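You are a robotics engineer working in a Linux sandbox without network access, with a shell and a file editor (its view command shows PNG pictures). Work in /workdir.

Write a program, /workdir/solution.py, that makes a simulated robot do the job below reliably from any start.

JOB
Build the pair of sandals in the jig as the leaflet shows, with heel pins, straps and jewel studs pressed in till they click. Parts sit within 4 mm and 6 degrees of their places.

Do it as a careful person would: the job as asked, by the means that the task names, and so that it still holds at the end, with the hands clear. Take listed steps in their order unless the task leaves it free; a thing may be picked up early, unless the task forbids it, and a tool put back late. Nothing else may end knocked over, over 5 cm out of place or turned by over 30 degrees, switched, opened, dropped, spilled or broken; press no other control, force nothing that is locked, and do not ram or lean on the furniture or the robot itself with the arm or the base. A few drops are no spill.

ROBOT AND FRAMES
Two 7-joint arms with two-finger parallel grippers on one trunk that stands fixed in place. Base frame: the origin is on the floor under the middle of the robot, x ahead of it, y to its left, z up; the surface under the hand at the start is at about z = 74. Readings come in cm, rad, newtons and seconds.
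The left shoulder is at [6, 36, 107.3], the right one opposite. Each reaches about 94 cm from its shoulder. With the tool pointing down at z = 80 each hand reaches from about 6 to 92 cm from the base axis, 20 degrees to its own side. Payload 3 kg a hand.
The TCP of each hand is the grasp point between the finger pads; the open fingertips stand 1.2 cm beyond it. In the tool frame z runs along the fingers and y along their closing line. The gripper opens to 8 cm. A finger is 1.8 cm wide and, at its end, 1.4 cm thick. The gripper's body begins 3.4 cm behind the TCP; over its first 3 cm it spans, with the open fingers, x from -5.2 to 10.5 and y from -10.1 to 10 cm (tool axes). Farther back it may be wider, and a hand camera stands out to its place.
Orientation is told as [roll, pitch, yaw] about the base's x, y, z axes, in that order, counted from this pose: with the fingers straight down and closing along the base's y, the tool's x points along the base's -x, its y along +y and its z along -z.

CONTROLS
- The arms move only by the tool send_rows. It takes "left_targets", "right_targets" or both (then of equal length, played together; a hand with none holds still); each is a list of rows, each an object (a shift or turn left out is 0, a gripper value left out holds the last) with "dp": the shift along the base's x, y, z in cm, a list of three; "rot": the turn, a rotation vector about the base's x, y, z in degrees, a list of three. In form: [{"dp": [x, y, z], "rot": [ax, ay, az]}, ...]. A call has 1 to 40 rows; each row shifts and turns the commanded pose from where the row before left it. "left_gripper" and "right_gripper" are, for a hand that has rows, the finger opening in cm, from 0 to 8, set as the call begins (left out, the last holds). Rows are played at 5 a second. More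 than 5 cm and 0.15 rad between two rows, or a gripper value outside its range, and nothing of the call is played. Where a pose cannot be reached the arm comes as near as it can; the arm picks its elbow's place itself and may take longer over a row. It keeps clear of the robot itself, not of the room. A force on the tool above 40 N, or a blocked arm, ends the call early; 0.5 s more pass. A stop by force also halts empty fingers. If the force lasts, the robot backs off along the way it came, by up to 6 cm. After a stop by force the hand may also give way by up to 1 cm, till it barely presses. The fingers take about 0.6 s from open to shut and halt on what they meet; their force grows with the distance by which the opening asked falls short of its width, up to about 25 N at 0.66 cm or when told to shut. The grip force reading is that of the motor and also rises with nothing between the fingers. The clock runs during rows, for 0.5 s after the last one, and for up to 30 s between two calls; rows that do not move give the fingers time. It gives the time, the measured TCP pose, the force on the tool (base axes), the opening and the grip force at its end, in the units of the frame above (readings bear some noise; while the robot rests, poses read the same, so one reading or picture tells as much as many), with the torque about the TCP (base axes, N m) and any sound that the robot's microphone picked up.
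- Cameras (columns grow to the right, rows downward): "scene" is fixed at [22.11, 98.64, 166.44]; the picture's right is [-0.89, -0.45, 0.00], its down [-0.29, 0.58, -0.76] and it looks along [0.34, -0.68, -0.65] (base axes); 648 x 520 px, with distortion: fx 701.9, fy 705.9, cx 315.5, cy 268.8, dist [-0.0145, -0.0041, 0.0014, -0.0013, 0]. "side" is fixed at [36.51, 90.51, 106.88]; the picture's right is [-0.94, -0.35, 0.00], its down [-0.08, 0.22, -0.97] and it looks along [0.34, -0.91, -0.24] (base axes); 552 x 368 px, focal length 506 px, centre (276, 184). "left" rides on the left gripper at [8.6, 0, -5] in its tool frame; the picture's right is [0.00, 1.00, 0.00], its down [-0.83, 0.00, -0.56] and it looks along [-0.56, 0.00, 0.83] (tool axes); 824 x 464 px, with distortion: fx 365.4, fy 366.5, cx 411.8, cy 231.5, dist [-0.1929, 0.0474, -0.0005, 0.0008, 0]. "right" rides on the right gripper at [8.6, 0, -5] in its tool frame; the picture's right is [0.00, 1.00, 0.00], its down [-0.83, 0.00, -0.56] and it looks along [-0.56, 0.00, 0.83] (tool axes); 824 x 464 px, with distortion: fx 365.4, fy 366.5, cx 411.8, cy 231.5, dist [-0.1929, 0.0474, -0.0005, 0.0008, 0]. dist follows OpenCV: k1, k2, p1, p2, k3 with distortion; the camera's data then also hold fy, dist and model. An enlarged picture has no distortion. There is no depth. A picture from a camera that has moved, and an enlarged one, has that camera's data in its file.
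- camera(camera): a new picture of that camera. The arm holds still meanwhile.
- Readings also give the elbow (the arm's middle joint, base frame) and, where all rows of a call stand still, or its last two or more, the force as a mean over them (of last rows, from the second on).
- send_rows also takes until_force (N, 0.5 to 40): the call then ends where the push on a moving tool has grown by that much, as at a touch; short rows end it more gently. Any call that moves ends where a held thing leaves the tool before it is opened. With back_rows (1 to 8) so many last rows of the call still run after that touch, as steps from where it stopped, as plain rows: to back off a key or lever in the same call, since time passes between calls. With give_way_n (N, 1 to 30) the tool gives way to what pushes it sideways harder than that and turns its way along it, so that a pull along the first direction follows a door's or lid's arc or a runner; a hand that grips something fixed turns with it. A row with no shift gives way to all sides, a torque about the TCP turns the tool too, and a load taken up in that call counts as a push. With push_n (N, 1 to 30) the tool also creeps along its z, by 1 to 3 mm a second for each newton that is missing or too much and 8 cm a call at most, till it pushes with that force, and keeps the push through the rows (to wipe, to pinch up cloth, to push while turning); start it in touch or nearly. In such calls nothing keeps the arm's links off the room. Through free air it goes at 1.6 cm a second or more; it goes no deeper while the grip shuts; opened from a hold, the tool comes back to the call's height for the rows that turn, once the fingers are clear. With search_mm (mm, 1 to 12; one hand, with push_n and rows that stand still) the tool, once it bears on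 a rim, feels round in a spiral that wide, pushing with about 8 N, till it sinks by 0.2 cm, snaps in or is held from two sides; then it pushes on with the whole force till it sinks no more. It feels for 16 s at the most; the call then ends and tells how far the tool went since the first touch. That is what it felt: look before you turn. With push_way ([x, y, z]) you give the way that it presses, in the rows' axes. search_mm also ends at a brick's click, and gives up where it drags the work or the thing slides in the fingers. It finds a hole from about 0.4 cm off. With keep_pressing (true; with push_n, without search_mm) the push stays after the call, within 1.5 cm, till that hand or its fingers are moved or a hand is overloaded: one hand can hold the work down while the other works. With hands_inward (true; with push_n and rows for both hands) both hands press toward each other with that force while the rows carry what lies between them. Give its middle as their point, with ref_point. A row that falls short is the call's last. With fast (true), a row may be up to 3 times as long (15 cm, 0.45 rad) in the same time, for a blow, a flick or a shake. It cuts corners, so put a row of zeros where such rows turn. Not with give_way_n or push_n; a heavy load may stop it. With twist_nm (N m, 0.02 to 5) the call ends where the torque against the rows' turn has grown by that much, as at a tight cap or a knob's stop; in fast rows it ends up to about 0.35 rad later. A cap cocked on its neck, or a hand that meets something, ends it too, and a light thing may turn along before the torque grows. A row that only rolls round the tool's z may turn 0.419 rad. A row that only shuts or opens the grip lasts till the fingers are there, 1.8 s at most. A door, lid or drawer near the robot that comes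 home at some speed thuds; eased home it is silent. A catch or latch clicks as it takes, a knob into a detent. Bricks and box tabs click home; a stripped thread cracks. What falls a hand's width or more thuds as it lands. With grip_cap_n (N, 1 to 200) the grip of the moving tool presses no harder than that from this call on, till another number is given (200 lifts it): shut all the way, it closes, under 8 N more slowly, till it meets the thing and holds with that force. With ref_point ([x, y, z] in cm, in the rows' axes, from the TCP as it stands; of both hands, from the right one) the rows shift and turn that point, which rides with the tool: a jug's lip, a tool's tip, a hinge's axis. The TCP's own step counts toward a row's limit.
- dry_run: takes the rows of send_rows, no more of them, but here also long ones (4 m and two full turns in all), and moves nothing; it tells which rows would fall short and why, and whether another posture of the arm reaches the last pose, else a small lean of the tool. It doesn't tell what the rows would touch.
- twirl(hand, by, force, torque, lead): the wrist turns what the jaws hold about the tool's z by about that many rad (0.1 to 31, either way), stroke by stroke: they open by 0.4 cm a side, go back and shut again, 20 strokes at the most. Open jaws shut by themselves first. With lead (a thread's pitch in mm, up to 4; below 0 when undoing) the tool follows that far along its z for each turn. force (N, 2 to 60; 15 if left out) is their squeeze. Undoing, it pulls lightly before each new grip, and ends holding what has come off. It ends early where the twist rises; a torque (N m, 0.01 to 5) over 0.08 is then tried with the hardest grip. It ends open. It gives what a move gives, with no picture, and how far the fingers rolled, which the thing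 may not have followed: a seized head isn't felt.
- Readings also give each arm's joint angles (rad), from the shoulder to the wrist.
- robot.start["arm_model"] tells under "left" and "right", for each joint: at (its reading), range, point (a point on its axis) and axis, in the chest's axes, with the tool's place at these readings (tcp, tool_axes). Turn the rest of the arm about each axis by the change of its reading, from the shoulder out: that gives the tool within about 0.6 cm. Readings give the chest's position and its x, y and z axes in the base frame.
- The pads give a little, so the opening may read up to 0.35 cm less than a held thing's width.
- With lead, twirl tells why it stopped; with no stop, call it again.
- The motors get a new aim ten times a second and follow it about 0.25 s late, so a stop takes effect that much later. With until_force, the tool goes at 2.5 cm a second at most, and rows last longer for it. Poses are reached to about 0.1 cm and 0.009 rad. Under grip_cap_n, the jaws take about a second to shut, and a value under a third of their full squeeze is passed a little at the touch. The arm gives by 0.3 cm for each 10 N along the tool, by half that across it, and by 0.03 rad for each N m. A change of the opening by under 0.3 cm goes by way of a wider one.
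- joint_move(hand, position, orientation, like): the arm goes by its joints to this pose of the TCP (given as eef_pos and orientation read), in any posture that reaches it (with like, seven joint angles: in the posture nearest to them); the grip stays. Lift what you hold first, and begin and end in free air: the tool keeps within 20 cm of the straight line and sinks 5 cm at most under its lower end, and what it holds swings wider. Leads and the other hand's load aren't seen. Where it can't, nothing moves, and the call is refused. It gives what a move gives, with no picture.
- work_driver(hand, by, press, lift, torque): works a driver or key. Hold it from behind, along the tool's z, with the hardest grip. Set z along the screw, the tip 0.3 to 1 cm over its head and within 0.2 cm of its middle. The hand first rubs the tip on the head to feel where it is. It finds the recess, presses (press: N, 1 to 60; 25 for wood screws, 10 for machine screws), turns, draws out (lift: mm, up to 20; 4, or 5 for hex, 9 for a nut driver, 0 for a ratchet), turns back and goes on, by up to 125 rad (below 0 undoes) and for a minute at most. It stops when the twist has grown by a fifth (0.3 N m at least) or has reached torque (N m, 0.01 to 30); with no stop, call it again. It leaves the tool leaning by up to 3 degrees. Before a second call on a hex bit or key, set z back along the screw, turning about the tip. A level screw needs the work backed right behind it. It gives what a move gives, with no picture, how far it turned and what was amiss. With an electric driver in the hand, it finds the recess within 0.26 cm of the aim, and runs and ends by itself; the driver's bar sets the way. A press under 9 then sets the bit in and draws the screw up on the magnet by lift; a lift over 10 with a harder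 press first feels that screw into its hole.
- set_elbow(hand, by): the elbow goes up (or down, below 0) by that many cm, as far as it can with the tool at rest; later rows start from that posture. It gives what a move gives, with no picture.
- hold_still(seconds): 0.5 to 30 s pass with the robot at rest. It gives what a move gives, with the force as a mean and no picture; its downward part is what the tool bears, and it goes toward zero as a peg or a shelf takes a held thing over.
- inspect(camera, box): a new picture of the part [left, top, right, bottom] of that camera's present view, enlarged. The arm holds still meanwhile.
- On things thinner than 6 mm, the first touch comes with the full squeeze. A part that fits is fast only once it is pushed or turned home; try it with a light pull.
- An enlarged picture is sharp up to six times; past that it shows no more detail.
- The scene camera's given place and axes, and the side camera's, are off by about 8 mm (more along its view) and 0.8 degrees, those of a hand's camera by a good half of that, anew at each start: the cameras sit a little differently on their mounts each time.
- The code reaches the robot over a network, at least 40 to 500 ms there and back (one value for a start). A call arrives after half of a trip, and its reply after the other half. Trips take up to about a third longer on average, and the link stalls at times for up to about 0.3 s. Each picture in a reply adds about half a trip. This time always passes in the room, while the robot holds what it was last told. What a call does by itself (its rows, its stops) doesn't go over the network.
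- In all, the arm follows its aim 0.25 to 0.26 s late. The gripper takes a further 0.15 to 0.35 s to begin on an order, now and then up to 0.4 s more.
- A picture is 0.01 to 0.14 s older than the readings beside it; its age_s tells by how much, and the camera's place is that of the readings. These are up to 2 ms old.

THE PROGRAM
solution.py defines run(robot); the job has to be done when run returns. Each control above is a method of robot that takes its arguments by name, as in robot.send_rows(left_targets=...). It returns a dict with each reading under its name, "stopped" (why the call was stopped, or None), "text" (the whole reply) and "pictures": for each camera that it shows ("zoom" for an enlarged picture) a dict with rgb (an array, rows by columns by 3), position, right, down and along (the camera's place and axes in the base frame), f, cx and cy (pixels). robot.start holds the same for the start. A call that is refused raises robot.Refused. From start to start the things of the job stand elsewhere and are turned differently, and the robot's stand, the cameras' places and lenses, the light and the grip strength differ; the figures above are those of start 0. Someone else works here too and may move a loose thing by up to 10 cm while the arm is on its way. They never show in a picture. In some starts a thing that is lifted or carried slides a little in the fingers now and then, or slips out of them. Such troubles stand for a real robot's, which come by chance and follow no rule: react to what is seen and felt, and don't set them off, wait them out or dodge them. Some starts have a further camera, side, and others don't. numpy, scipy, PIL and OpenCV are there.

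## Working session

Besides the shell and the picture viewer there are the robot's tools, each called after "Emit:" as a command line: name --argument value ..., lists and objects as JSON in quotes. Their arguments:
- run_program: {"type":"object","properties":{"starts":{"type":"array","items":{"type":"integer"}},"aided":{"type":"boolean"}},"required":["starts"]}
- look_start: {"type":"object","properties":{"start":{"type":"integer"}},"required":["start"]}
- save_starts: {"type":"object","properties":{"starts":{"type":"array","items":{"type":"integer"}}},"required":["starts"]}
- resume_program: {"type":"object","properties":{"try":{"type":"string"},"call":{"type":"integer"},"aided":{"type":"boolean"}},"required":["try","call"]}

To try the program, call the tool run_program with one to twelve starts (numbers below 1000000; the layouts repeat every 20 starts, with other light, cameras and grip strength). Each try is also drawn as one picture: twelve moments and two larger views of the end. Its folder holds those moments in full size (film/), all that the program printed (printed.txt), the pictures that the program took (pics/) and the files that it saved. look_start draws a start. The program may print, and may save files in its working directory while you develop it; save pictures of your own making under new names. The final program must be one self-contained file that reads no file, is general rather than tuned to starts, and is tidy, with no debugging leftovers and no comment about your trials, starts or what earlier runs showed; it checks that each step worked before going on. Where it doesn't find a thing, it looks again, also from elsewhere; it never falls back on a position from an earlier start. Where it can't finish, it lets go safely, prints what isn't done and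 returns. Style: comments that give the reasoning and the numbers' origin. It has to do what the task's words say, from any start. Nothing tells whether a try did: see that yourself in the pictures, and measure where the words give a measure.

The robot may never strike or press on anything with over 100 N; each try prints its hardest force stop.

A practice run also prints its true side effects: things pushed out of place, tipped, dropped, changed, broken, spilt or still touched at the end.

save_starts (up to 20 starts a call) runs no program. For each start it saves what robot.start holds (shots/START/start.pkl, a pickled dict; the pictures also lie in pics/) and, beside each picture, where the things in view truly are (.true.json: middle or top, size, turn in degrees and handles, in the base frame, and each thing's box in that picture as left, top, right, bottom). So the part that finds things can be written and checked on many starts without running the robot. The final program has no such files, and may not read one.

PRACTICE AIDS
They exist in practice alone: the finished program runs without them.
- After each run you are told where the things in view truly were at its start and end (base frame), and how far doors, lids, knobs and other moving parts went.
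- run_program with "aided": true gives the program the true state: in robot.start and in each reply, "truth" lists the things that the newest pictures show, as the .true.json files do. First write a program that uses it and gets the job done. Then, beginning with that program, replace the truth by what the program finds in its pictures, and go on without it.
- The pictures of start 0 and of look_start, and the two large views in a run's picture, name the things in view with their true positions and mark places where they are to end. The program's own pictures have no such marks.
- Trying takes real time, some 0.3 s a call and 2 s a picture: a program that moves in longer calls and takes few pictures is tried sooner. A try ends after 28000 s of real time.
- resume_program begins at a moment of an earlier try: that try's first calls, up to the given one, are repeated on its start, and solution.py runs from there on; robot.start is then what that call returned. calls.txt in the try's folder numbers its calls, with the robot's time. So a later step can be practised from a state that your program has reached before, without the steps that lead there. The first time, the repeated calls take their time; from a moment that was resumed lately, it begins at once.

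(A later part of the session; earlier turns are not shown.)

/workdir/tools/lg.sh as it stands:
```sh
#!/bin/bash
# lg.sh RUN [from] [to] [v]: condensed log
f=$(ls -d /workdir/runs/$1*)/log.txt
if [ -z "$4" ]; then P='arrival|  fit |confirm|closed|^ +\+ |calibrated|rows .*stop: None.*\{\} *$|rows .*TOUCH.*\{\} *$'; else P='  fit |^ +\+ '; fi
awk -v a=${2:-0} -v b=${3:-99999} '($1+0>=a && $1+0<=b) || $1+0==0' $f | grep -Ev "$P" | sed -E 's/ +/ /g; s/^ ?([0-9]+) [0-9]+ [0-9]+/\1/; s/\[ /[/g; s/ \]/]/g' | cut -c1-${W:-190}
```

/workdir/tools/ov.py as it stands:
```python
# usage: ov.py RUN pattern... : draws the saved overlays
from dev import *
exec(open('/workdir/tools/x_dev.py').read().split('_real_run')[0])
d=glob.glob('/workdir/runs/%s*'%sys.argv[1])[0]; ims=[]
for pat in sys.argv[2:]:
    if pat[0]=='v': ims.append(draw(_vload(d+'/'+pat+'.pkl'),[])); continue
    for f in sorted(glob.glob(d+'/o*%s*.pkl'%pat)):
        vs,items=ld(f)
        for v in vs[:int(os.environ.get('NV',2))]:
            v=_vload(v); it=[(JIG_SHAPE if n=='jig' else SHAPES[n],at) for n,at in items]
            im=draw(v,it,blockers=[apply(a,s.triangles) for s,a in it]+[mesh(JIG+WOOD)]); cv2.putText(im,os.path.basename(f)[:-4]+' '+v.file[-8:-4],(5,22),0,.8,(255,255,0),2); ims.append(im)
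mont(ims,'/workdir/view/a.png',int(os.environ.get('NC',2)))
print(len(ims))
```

View /workdir/view/a.png

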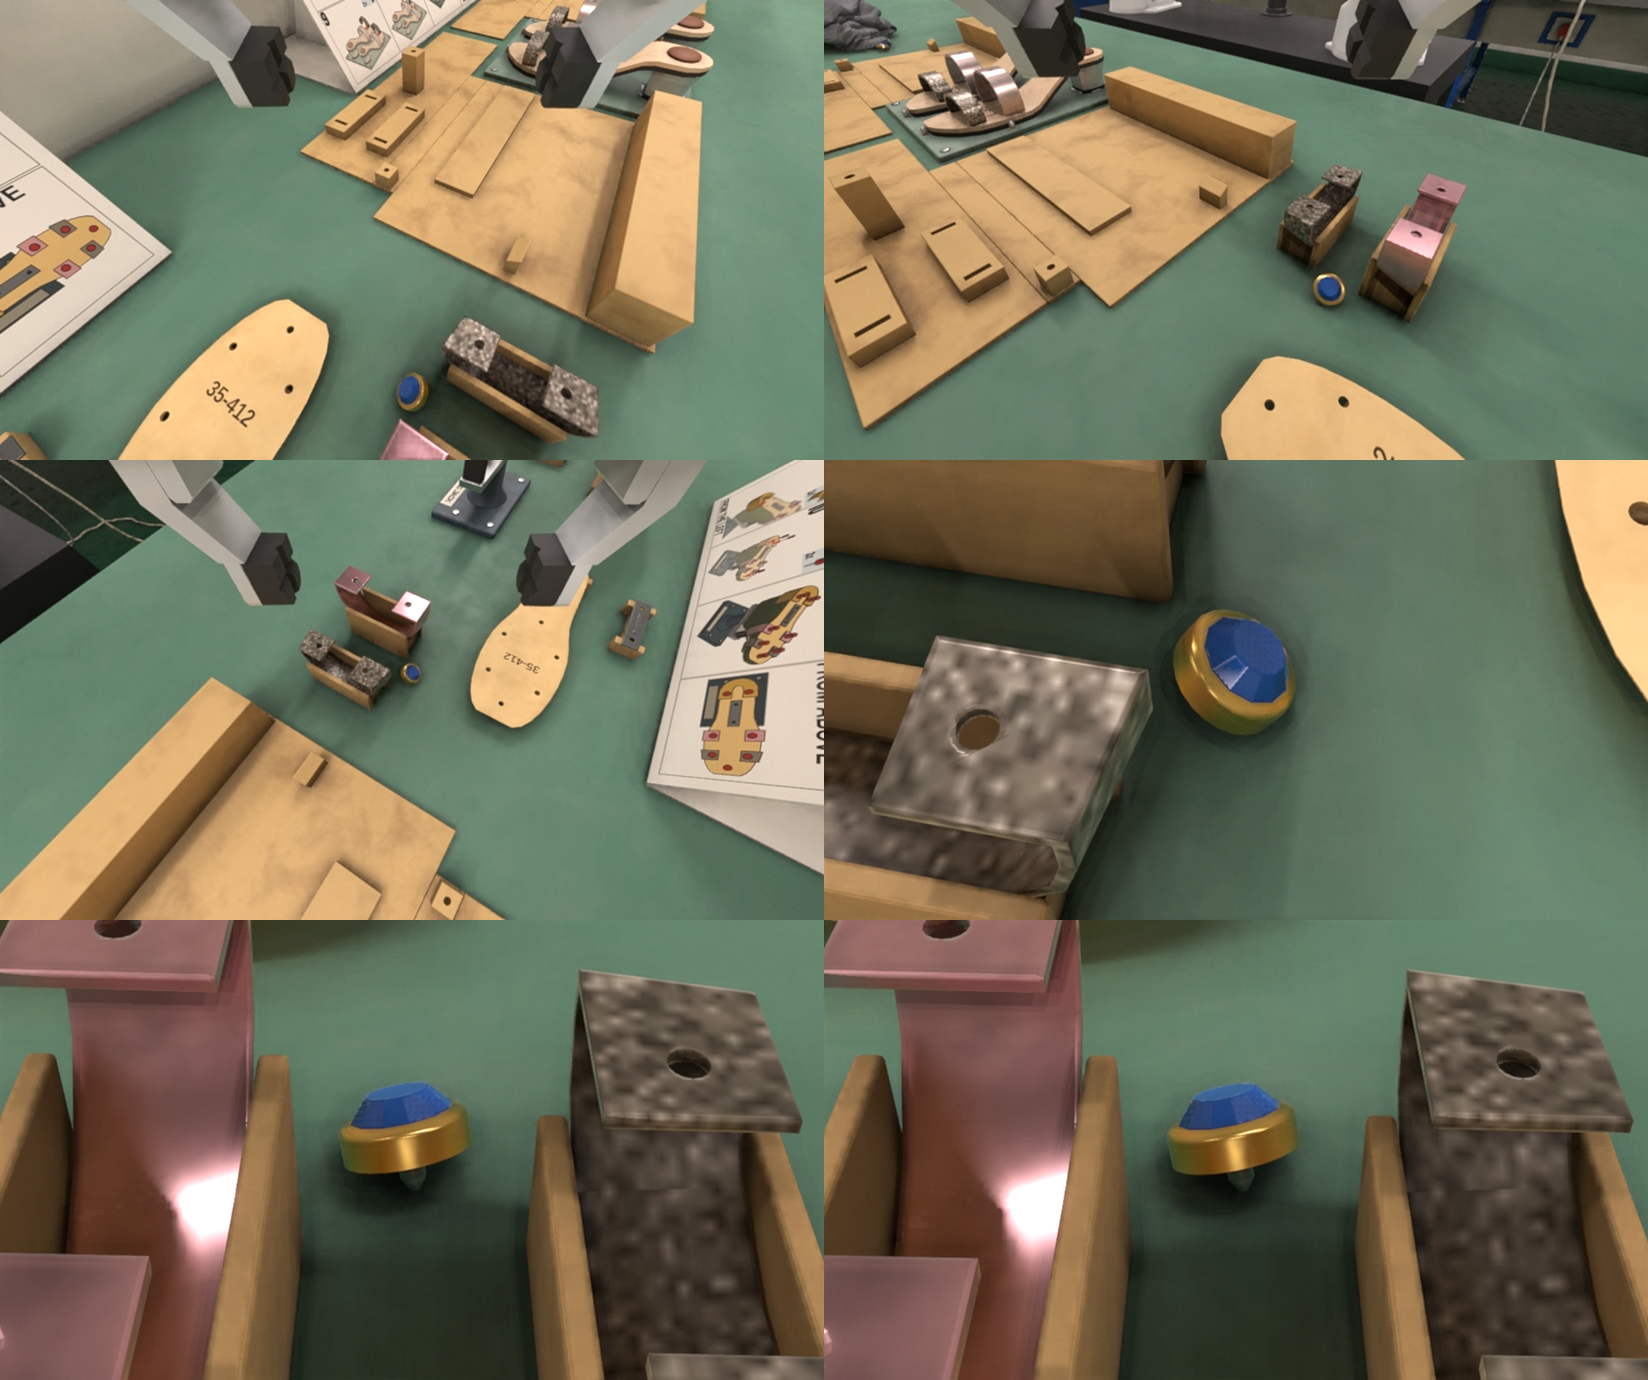

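```bash
cd /workdir/tools; W=220 ./lg.sh 027_start137 0 240 v | grep -v "^left_\|^$\|  fit \|arrival" | cut -c1-220 | awk 'NR<30 || /PLAN|SHOVE|##|examined|closed|TOUCH/' | head -70
```

```text
1 rows left 7 {'left_gripper': 8, 'right_gripper': 8} stop: None F [0.0, -0.3, 0.2] op 7.99 {} 
4 rows left 8 {'left_gripper': 8, 'right_gripper': 8} stop: None F [0.2, 0.8, -0.2] op 7.99 {} 
7 rows left 6 {'left_gripper': 8, 'right_gripper': 8} stop: None F [-0.1, -0.3, -0.4] op 7.99 {} 
10 rows left 8 {'left_gripper': 8, 'right_gripper': 8} stop: None F [-0.6, 0.1, -0.3] op 7.99 {} 
13 rows left 5 {'left_gripper': 8, 'right_gripper': 8} stop: None F [-0.6, -1.5, 0.5] op 7.99 {} 
16 rows left 7 {'left_gripper': 8, 'right_gripper': 8} stop: None F [-0.1, -0.9, 0.7] op 7.99 {} 
19 rows left 11 {'left_gripper': 8, 'right_gripper': 8} stop: None F [-0.1, 0.3, -0.2] op 7.99 {} 
22 rows left 9 {'left_gripper': 8, 'right_gripper': 8} stop: None F [0.6, 0.2, 0.0] op 7.99 {} 
25 rows left 8 {'left_gripper': 8, 'right_gripper': 8} stop: None F [0.5, -0.2, 0.2] op 7.99 {} 
28 rows left 26 {'left_gripper': 8, 'right_gripper': 8} stop: None F [0.2, -0.5, 0.0] op 7.99 {} 
31 rows left 8 {'left_gripper': 8, 'right_gripper': 8} stop: None F [0.0, -0.7, -0.1] op 7.99 {} 
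33 calibrated ['v001', 'v022'] [(array([52.64, 7. , 73.84, 0. , -0.08, 0.]), array([0.17, 0.32, 0.01, -0.18, -0.05, -0.15]), array([0.03, -0.01, -0.1])), (array([52.61, 7.13, 73.83, -0.02, -0.05, 0.01]), array([0.47, -0.
33 search [-20 -48] [47 48] ['v019', 'v020', 'v021', 'v022'] 
36 rows right 4 {'right_gripper': 8.0} stop: None F [0.1, -0.2, -0.2] op 7.99 {} 
40 rows right 19 {'right_gripper': 8.0} stop: None F [-0.6, 0.3, 0.1] op 7.99 {} 
41 examined low strap [24.5 -29.6 1.35 -0.02 0.07 85.1] 0.67 -> low strap [24.47 -29.59 1.42 -0.01 -0.02 84.92] 0.80 True ['v022', 'v023', 'v024']
44 rows right 5 {'right_gripper': 8.0} stop: None F [-0.3, 1.0, 1.5] op 7.99 {} 
48 rows right 16 {'right_gripper': 8.0} stop: None F [-0.7, -0.6, 0.4] op 7.99 {} 
49 examined stud [26.31 -33.41 0.9 9.79 8.52 9.83] 0.61 -> stud [26.4 -33.49 1.06 0.02 0.01 -1.57] 0.96 True ['v024', 'v025', 'v026']
52 rows left 5 {'left_gripper': 8.0} stop: None F [0.4, 0.0, 1.1] op 7.99 {} 
56 rows left 22 {'left_gripper': 8.0} stop: None F [0.0, 0.1, -0.1] op 7.99 {} 
60 rows left 9 {'left_gripper': 8.0} stop: None F [0.6, -0.2, -0.4] op 7.99 {} 
61 search [16.43 31.19] [28.52 43.28] ['v027', 'v028', 'v029'] 
62 rows left 10 {} stop: None F [-0.3, 0.9, -0.6] op 7.99 {} 
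63 PLAN tall strap [19.5 -3.5 1.77 0.03 0.01 27.38] -> None 0.7 r w6.9/7.9 th8 lean8 yaw27 c0.1 | r w6.9/7.9 th8 lean8 yaw0 c0.3 
65 rows right 10 {'right_gripper': 7.94} stop: None F [0.6, -0.4, 0.8] op 7.99 {} 
66 confirm [0.02 -0.03 0.07] [0. 0.01 0.01]
67 rows right 4 {} stop: None F [-0.5, 0.0, -0.4] op 7.99 {} 
68 rows right 10 {'until_force': 5} stop: None F [-0.3, -0.2, -0.3] op 7.99 {} 
69 closed 6.82 of 6.94 grip 31.1 off [0.02 0.02 0.06 0.08 -0.34 -0.07]
75 rows right 9 {'until_force': 3} stop: stopped in row 9 (right hand): TOUCH F [0.0, -0.4, 0.7] op 6.82 {} 
83 examined tall strap [-8.98 -17.03 0.92 0. -0. 0.02] 0.00 -> tall strap [-9.02 -17.05 1.05 0.09 -0.01 0.22] 0.83 True ['v031', 'v032', 'v033']
85 PLAN pin [7.05 -1.3 2.44 14.54 70.8 -69.41] -> None 2.8 l w3.4/4.4 th63 lean8 yaw-84 c0.1 | l w3.4/4.4 th63 lean8 yaw-120 c2.4 
93 closed 3.23 of 3.38 grip 30.9 off [0. 0.02 -0.04 -0.19 -0.32 0.32]
107 examined pin [-9.99 15.02 1.61 37.85 66.41 -79.91] 0.00 -> pin [-10.23 15.3 1.75 37.53 66.25 -83.93] 0.91 True ['v035', 'v036', 'v037']
108 PLAN pin [16.62 5.25 2.43 -0.02 71.61 165.57] -> None 3.4 l w3.4/4.4 th81 lean9 yaw-14 c0.0 | l w3.4/4.4 th81 lean9 yaw0 c3.0 
115 closed 3.22 of 3.38 grip 31.5 off [0.03 -0.04 -0.02 0.04 -0.12 0.]
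129 examined pin [-11.06 23.92 1.61 0. 71.58 -179.84] 0.00 -> pin [-11.04 23.64 1.76 -0. 71.55 -176.29] 0.80 True ['v039', 'v040', 'v041']
130 PLAN heel tip [27.23 4.74 0.37 0. 0.05 -5.9] -> heel tip of the left sandal 2.6 l w0.6/1.6 th8 lean8 yaw19 c0.3 | l w0.6/1.6 th8 lean8 yaw25 c0.4 
139 closed 0.48 of 0.60 grip 31.1 off [0.07 0.02 -0.02 -0. -0.14 -0.2]
151 rows left 7 {'until_force': 5} stop: stopped in row 7 (left hand): TOUCH F [0.3, -0.8, 0.5] op 0.48 {} 
155 ## Done: heel tip of the left sandal
157 PLAN heel tip [38.88 -25.4 -0. 0.04 -0.12 159.92] -> None 11.6 r w3.5/4.5 th49 lean49 yaw-133 c4.7 | r w3.5/4.5 th49 lean49 yaw126 c4.4 
168 ## Setback: the fingers didn't close on the heel tip as they should
177 examined heel tip [38.9 -25.4 -0.01 0.05 -0.11 159.78] 0.00 -> heel tip [38.9 -25.4 -0.01 0.05 -0.11 159.78] 0.00 False ['v049', 'v050', 'v051']
177 ## Setback: the hands can't get at the heel tip
183 examined heel tip [42.62 -25.19 0.1 0.12 -0.03 105.25] 0.00 -> heel tip [42.61 -25.19 0.15 0.12 -0.03 105.34] 0.95 True ['v051', 'v052', 'v053']
183 ## Setback: the hands can't get at the heel tip
189 examined heel tip [42.61 -25.19 0.15 0.12 -0.03 105.34] 0.00 -> heel tip [42.63 -25.19 0.11 0.12 -0.03 105.29] 0.95 True ['v053', 'v054', 'v055']
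189 ## Setback: the hands can't get at the heel tip
195 examined heel tip [42.63 -25.19 0.11 0.12 -0.03 105.29] 0.00 -> heel tip [42.67 -25.2 0.06 0.06 -0.05 105.34] 0.95 True ['v055', 'v056', 'v057']
195 ## Setback: the hands can't get at the heel tip
201 examined heel tip [42.67 -25.2 0.06 0.06 -0.05 105.34] 0.00 -> heel tip [42.69 -25.17 0.07 0.05 -0.04 105.35] 0.95 True ['v057', 'v058', 'v059']
201 ## Setback: the hands can't get at the heel tip
207 examined heel tip [42.69 -25.17 0.07 0.05 -0.04 105.35] 0.00 -> heel tip [42.57 -25.2 0.18 0.07 -0.03 105.31] 0.93 True ['v059', 'v060', 'v061']
207 ## Setback: the hands can't get at the heel tip
213 examined heel tip [42.57 -25.2 0.18 0.07 -0.03 105.31] 0.00 -> heel tip [42.66 -25.18 0.08 0.1 -0.05 105.24] 0.96 True ['v061', 'v062', 'v063']
213 ## Setback: the hands can't get at the heel tip
219 examined heel tip [42.66 -25.18 0.08 0.1 -0.05 105.24] 0.00 -> heel tip [42.64 -25.19 0.11 0.02 -0.04 105.31] 0.94 True ['v063', 'v064', 'v065']
219 ## Setback: the hands can't get at the heel tip
225 examined heel tip [42.64 -25.19 0.11 0.02 -0.04 105.31] 0.00 -> heel tip [42.66 -25.18 0.08 0.07 -0.04 105.33] 0.94 True ['v065', 'v066', 'v067']
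225 ## Setback: the hands can't get at the heel tip
231 examined heel tip [42.66 -25.18 0.08 0.07 -0.04 105.33] 0.00 -> heel tip [42.7 -25.18 0.06 0.06 -0.06 105.38] 0.95 True ['v067', 'v068', 'v069']
231 ## Setback: the hands can't get at the heel tip
237 examined heel tip [42.7 -25.18 0.06 0.06 -0.06 105.38] 0.00 -> heel tip [42.63 -25.19 0.11 0.1 -0.04 105.31] 0.96 True ['v069', 'v070', 'v071']
237 ## Setback: the hands can't get at the heel tip
```

```bash
cd /workdir/tools; export OMP_NUM_THREADS=1 PYTHONPATH=$PYTHONPATH:/workdir/tools; awk '$1>=157 && $1<=178' ../runs/027_start137/log.txt | cut -c1-210; grep -h "leaf" ../runs/027_start137/log.txt | sed 's/.*leaf/leaf/'; NC=2 python ov.py 027_start137 v048 v049 v051 v053
```

```text
 157  368  919 PLAN heel tip [ 38.88 -25.4   -0.     0.04  -0.12 159.92] -> None 11.6 r w3.5/4.5 th49 lean49 yaw-133 c4.7 | r w3.5/4.5 th49 lean49 yaw126 c4.4 
 159  379  923       rows right 40 {'right_gripper': 4.545324802398682} stop: None F [1.0, -0.6, 0.4] op 4.59 {} 
 159  379  923          arrival [-0.05 -0.2  -0.16 -0.15 -0.03  0.19]
 160  379  925          fit confirm 0.99 1.00 
 160  379  925    confirm [-0.01 -0.01 -0.14] [ 0.02  0.01 -0.  ]
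 161  381  926       rows right 4 {} stop: None F [-0.3, -0.1, 0.1] op 4.59 {} 
 161  381  926          arrival [ 0.03  0.12  0.15 -0.07 -0.32 -0.25]
 162  384  928       rows right 10 {'until_force': 5} stop: None F [-0.2, 0.4, 0.3] op 4.59 {} 
 162  384  928          arrival [-0.07  0.05  0.18  0.29  0.09  0.07]
 163  385  928       rows right 2 {} stop: None F [0.5, -0.1, 0.7] op 4.59 {} 
 163  385  928          arrival [ 0.08 -0.04 -0.02 -0.08 -0.04 -0.3 ]
 164  387  929       rows right 2 {} stop: None F [0.7, 0.3, -0.9] op 4.59 {} 
 164  387  929          arrival [-0.03 -0.06  0.05 -0.51 -0.02  0.08]
 165  388  930       rows right 2 {} stop: None F [-0.1, -1.1, 0.4] op 4.59 {} 
 165  388  930          arrival [-0.    0.   -0.08  0.12  0.09 -0.08]
 166  390  931       rows right 3 {'right_gripper': 0.0} stop: None F [-0.4, -0.6, 0.3] op 0.0 {} 
 167  392  932       rows right 3 {'right_gripper': 4.545324802398682} stop: None F [0.4, 0.1, 0.6] op 4.54 {} 
 168  394  933       rows right 6 {} stop: None F [-0.2, 0.0, -0.5] op 4.54 {} 
 168  394  933          arrival [0.06 0.07 0.03 0.   0.   0.  ]
 168  394  933 ## Setback: the fingers didn't close on the heel tip as they should
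 170  401  937       rows right 28 {'right_gripper': 8.0} stop: None F [-0.6, 0.7, -0.2] op 8.0 {} 
 170  401  937          arrival [-0.16  0.03 -0.08  0.37 -0.11  0.19]
 173  404  940       rows right 9 {'right_gripper': 8.0} stop: None F [0.5, 0.1, 0.2] op 8.0 {} 
 173  404  940          arrival [ 0.17  0.05  0.15 -0.03  0.23 -0.  ]
 176  408  944       rows right 6 {'right_gripper': 8.0} stop: None F [0.5, -0.2, -0.5] op 8.0 {} 
 176  408  944          arrival [-0.04 -0.15 -0.02 -0.36 -0.17 -0.1 ]
 177  408  948 search [ 31.6  -33.08] [ 46.77 -17.92] ['v049', 'v050', 'v051'] 
 177  408  948 examined heel tip [ 38.9  -25.4   -0.01   0.05  -0.11 159.78] 0.00 -> heel tip [ 38.9  -25.4   -0.01   0.05  -0.11 159.78] 0.00 False ['v049', 'v050', 'v051']
 177  408  967 ## Setback: the hands can't get at the heel tip
leaf 0.0
4
```

View /workdir/view/a.png

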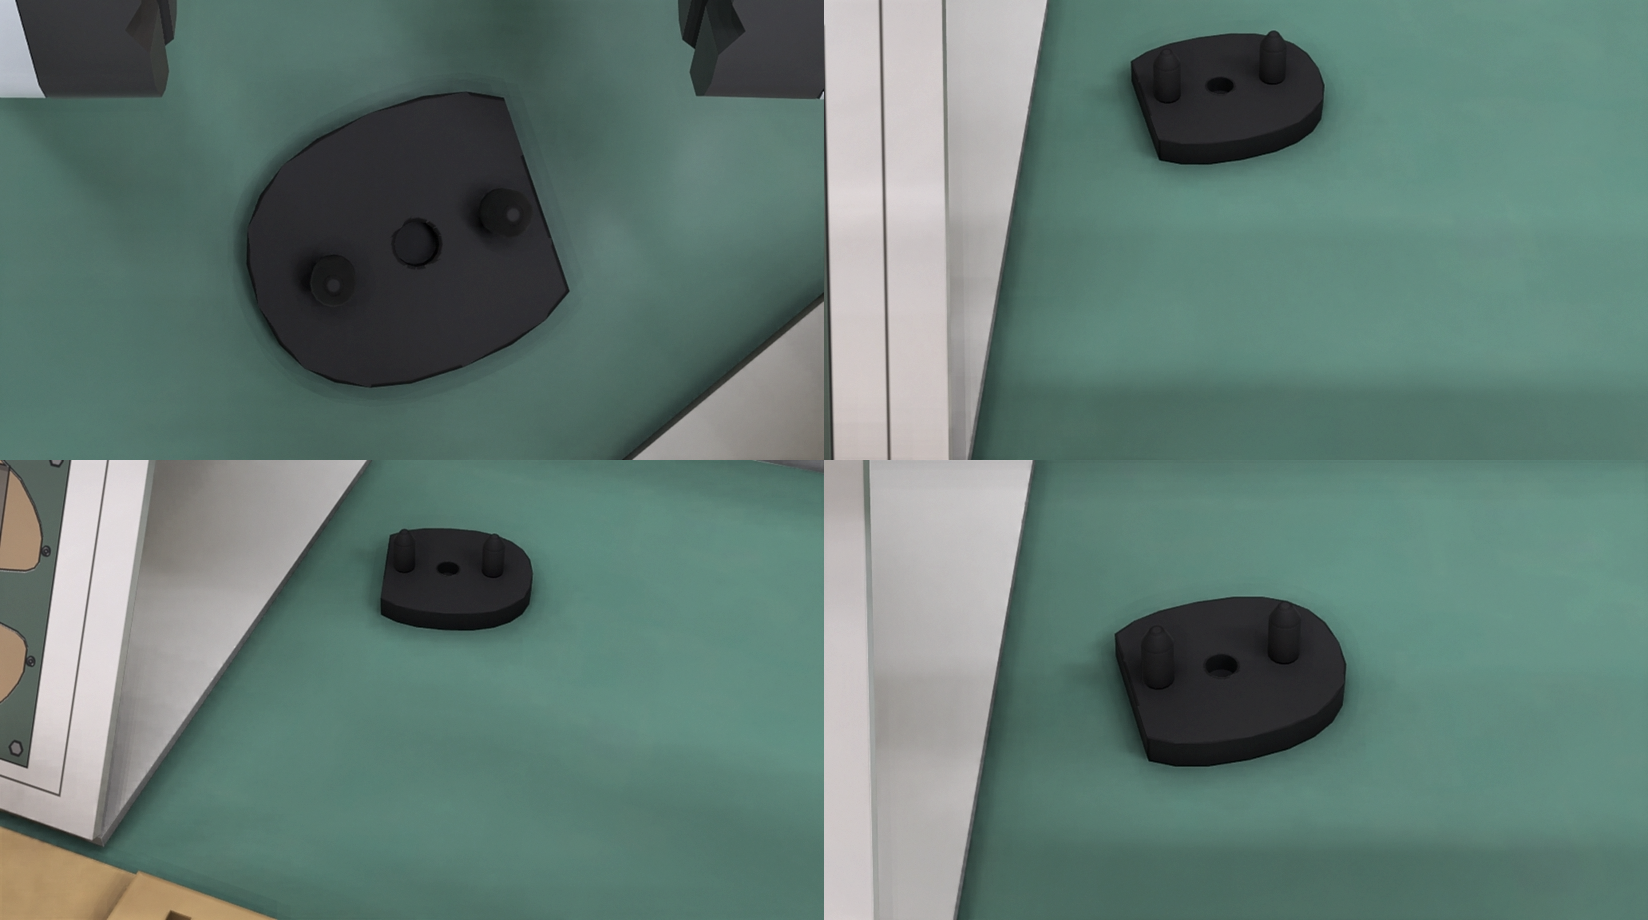

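```bash
cd /workdir/runs; ls; for f in 02[3-7]*/log.txt; do awk -v f=${f%%/*} '/ PLAN /{p=$0} /SHOVE/{p=$0} /## Setback/ && !/get at/ {print f, substr(p,17,135), "=>", substr($0,index($0,"Setback")+9,70)}' $f; done | sed 's/  */ /g' | cut -c1-230 | grep -v "park" | uniq | head -70
```

```text
002_start1
003_start0
004_start0
005_start0
023_start57
023_start58
023_start63
023_start65
023_start68
023_start71
024_start67
024_start69
024_start74
024_start91
025_start100
025_start101
025_start113
025_start115
025_start116
025_start119
026_start122
026_start123
026_start124
026_start125
026_start126
026_start128
026_start130
027_start123
027_start132
027_start137
027_start138
027_start146
027_start151
027_start154
023_start57 LAN low strap [ 24.48 -29.58 1.37 -0.02 0.03 85.03] -> low strap of the right sandal 0.8 r w6.2/7.2 th8 lean8 yaw85 c0.0 | r w6.2 => the low strap slipped out of the right hand
023_start58 LAN heel tip [ -8.87 -16.7 0.08 -0.06 -0.03 91.11] -> heel tip of the left sandal 1.1 r w3.0/4.0 th8 lean9 yaw-178 c0.0 | r w3.0/ => the heel tip doesn't lie as it did
023_start58 LAN left sole [-0.01 16.49 5.04 0. 0.15 0.02] -> left sole of the left sandal 1.6 l w5.4/6.4 th0 lean0 yaw-175 c0.0 | l w5.4/6.4 => the left sole won't go in
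023_start63 LAN shank [ 19.11 22.13 2.31 179.95 32.07 76.88] -> shank of the left sandal 5.3 l w1.5/2.5 th144 lean3 yaw76 c0.2 | r w1.5/2.5 th => the hand met something on its way to the shank
023_start63 LAN stud [-0.64 39.21 0.67 0.01 -0.01 2.4 ] -> stud of the left sandal 2.2 l w2.0/3.0 th8 lean8 yaw77 c0.7 | l w2.0/3.0 th8 lean8 ya => the stud doesn't lie as it did
023_start63 LAN stud [-0.64 39.21 0.66 0.01 -0. 2.34] -> stud of the left sandal 3.7 l w2.0/3.0 th8 lean8 yaw77 c2.2 | l w2.0/3.0 th8 lean8 ya => the stud doesn't lie as it did
023_start65 LAN heel tip [41.8 29.7 -0.04 0.09 0.06 51.75] -> None 14.8 l w3.3/4.3 th47 lean46 yaw152 c7.1 | l w3.3/4.3 th47 lean47 yaw-139 c6. => the fingers didn't close on the heel tip as they should
023_start65 LAN shank [ -2.9 -36.72 5.49 17.06 15.33 -39.76] -> shank of the right sandal 2.4 r w1.5/2.5 th0 lean22 yaw-39 c1.1 | r w1.5/2.5 t => the hand met something on its way to the shank
023_start65 LAN shank [ -2.93 -36.7 5.48 16.72 15.39 -39.68] -> shank of the right sandal 2.3 r w1.5/2.5 th0 lean22 yaw140 c1.1 | r w1.5/2.5 t => the hand met something on its way to the shank
023_start65 LAN low strap [ -8.9 -16.99 1.08 0.01 -0.03 -0.1 ] -> low strap of the right sandal 0.9 r w6.2/7.2 th0 lean0 yaw0 c0.0 | r w6.2/ => the right footbed of the right sandal doesn't lie as it did
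023_start68 LAN tall strap [ 38.42 33.68 0.99 0.02 0.05 110.84] -> tall strap of the left sandal 3.2 l w2.4/3.4 th18 lean17 yaw-159 c1.1 | l => the right camera can't get a view
023_start68 LAN low strap [ 8.95 -24.83 1.34 0.03 0.06 99.7 ] -> low strap of the right sandal 1.1 r w6.2/7.2 th0 lean0 yaw99 c0.2 | r w6.2 => the low strap won't go in
023_start71 LAN heel tip [27.97 -3.93 0.37 -0.02 0.05 1.47] -> heel tip of the right sandal 2.7 l w0.6/1.6 th17 lean17 yaw-23 c0.2 | l w0.6/1.6 => the heel tip isn't down in its place
023_start71 LAN shank [ 0.13 41.24 0.73 0.03 -17.53 -177.76] -> shank of the left sandal 4.5 l w1.5/1.9 th8 lean8 yaw2 c1.4 | l w1.5/2.5 => the shank slipped out of the left hand
024_start67 LAN shank [ 3.47 -38.02 1.04 0.06 -15.63 -112.91] -> shank of the right sandal 3.5 r w1.5/2.5 th17 lean2 yaw67 c0.2 | r w1.5/ => the shank isn't in the hand as it should be
024_start67 LAN tall strap [ 41.31 -30.54 1. 0.12 0.09 154.51] -> None 6.6 r w2.5/3.5 th33 lean33 yaw46 c2.1 | r w2.5/3.5 th33 lean33 yaw16 => the fingers didn't close on the tall strap as they should
024_start67 LAN low strap [ -9. 17.07 1.05 -0.04 -0.01 -179.91] -> low strap of the left sandal 0.9 l w6.2/7.2 th0 lean0 yaw0 c0.1 | l => the fingers would be in the way of the low strap
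024_start69 LAN pin [ 27.18 -18.4 5.41 -0.01 0.23 8.04] -> pin of the right sandal 0.6 r w3.4/4.4 th8 lean8 yaw8 c0.2 | r w3.4/4.4 th8 lean => the pin isn't down in its place
024_start91 LAN low strap [ 29.37 -35.21 1.21 -4.27 0.21 171.86] -> low strap of the right sandal 1.0 r w6.2/7.2 th8 lean10 yaw-8 c0.1 | r w6. => the right hand didn't arrive (out of reach)
026_start123 LAN heel tip [ -9.02 30.6 0.19 0.02 0.01 -90.01] -> heel tip of the left sandal 1.6 l w3.0/4.0 th8 lean8 yaw0 c0.3 | l w3.0/4.0 => the heel tip slipped out of the left hand
026_start123 LAN heel tip [27.22 4. 0.36 -0.02 0.05 -0.32] -> heel tip of the right sandal 2.5 l w0.6/1.6 th0 lean0 yaw-25 c0.2 | l w0.6/1.6 th => the heel tip won't go in
026_start123 LAN heel tip [-8.43 31.28 0.21 0.04 -0.08 29.42] -> heel tip of the right sandal 1.1 l w3.0/4.0 th0 lean0 yaw-60 c0.4 | l w3.0/4.0 th => the heel tip won't go in
026_start123 LAN shank [ 19.17 22.13 2.34 179.99 32.3 76.82] -> shank of the left sandal 5.8 l w1.5/2.5 th144 lean3 yaw76 c0.2 | r w1.5/2.5 th => the right hand didn't arrive (out of reach)
026_start123 LAN shank [ 0.16 -43.68 0.67 -0.02 -17.64 28.79] -> shank of the right sandal 2.8 r w1.5/2.5 th0 lean17 yaw28 c1.7 | r w1.5/2.5 th => the shank slipped out of the right hand
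026_start123 LAN tall strap [ 13.9 33. 1.35 -0.03 -0.03 123.42] -> tall strap of the right sandal 0.6 l w6.9/7.9 th0 lean0 yaw-56 c0.0 | l w => the tall strap won't go in
026_start124 LAN heel [ 26.81 -11.61 0.41 -0.04 -0.03 51.36] -> heel of the right sandal 0.5 r w5.3/6.3 th0 lean0 yaw29 c0.2 | r w5.3/6.3 th0 l => the heel slipped out of the right hand
026_start125 LAN heel [27.73 12.6 0.43 -0.04 -0.08 2.41] -> heel of the left sandal 1.4 l w5.3/6.3 th0 lean0 yaw-19 c0.6 | l w5.3/6.3 th0 lean0 y => the heel doesn't lie as it did
026_start126 LAN heel [ 29.92 -37.29 0.02 0.13 0.15 -148.63] -> heel of the right sandal 0.3 r w5.6/6.6 th0 lean0 yaw76 c0.1 | r w5.6/6.6 => the heel doesn't lie as it did
026_start126 LAN pin [ -8.88 -40.04 1.68 14.69 70.95 -73.58] -> pin of the right sandal 3.0 r w3.4/4.4 th27 lean44 yaw-89 c1.4 | r w3.4/4.4 th27 => the right hand didn't arrive (out of reach)
026_start126 LAN pin [ -9.2 -39.83 1.7 45.78 63.07 -41.52] -> pin of the right sandal 7.0 r w3.4/4.4 th63 lean8 yaw89 c0.6 | r w3.4/4.4 th63 l => the right hand didn't arrive (out of reach)
026_start128 LAN heel tip [ 24.54 14.4 0.34 0.07 -0.04 113.87] -> heel tip of the left sandal 1.3 l w3.0/4.0 th8 lean8 yaw-156 c0.3 | l w3.0/ => the heel tip doesn't lie as it did
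026_start128 LAN heel tip [ 28.18 8.83 0.46 0.08 -0.04 112.32] -> heel tip of the left sandal 1.7 l w3.0/4.0 th0 lean0 yaw22 c0.6 | l w3.0/4. => the heel tip slipped out of the left hand
026_start128 LAN low strap [34.75 40.28 1.06 0.09 -0.03 95.07] -> None 2.9 l w1.8/2.8 th18 lean17 yaw5 c0.2 | l w1.8/2.8 th18 lean18 yaw-90 c1.0 => the low strap slipped out of the left hand
026_start128 LAN low strap [ 8.97 -24.85 1.37 -0. 0.01 99.55] -> low strap of the right sandal 1.3 l w6.2/7.2 th8 lean8 yaw-80 c0.6 | l w6. => the low strap slipped out of the left hand
027_start137 LAN heel tip [ 38.88 -25.4 -0. 0.04 -0.12 159.92] -> None 11.6 r w3.5/4.5 th49 lean49 yaw-133 c4.7 | r w3.5/4.5 th49 lean49 yaw1 => the fingers didn't close on the heel tip as they should
027_start138 LAN heel tip [ 38.92 -27.77 -0.02 0.06 -0.08 128.04] -> heel tip of the right sandal 8.0 r w3.0/4.0 th45 lean44 yaw-142 c3.5 | r w3 => the heel tip won't go in
027_start138 LAN stud [ -5.77 -27.5 0.65 3.89 4.88 -142.64] -> stud of the right sandal 1.0 r w2.0/3.0 th0 lean6 yaw-1 c0.1 | r w2.0/3.0 => the stud doesn't lie as it did
027_start146 LAN shank [ 19.72 -39.08 0.74 0.05 -17.58 -155.83] -> shank of the right sandal 1.8 r w1.5/2.5 th0 lean17 yaw24 c0.4 | r w1.5/ => the shank isn't in the hand as it should be
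027_start151 LAN heel [ 27.37 -11.63 0.42 0.09 -0.03 5.5 ] -> heel of the right sandal 1.4 r w5.3/6.3 th8 lean9 yaw27 c0.9 | r w5.3/6.3 th8 l => the heel slipped out of the right hand
027_start151 LAN right sole [ -0. -16.49 5. 0.07 0.2 -0.07] -> right sole of the right sandal 1.6 r w5.4/6.4 th0 lean0 yaw175 c0.0 | r w => the right sole slipped out of the right hand
027_start151 LAN stud [13.71 41.28 0.64 0.01 -0.02 -7.65] -> stud of the left sandal 1.3 l w2.0/3.0 th0 lean0 yaw97 c0.2 | l w2.0/3.0 th0 lean0 ya => the stud doesn't lie as it did
027_start154 LAN low strap [ 36.72 -31.97 1.01 -0.05 -0.02 5.45] -> None 4.8 r w6.4/7.4 th16 lean16 yaw24 c1.3 | r w6.4/7.4 th16 lean16 yaw-11 => the right hand didn't arrive (out of reach)
```

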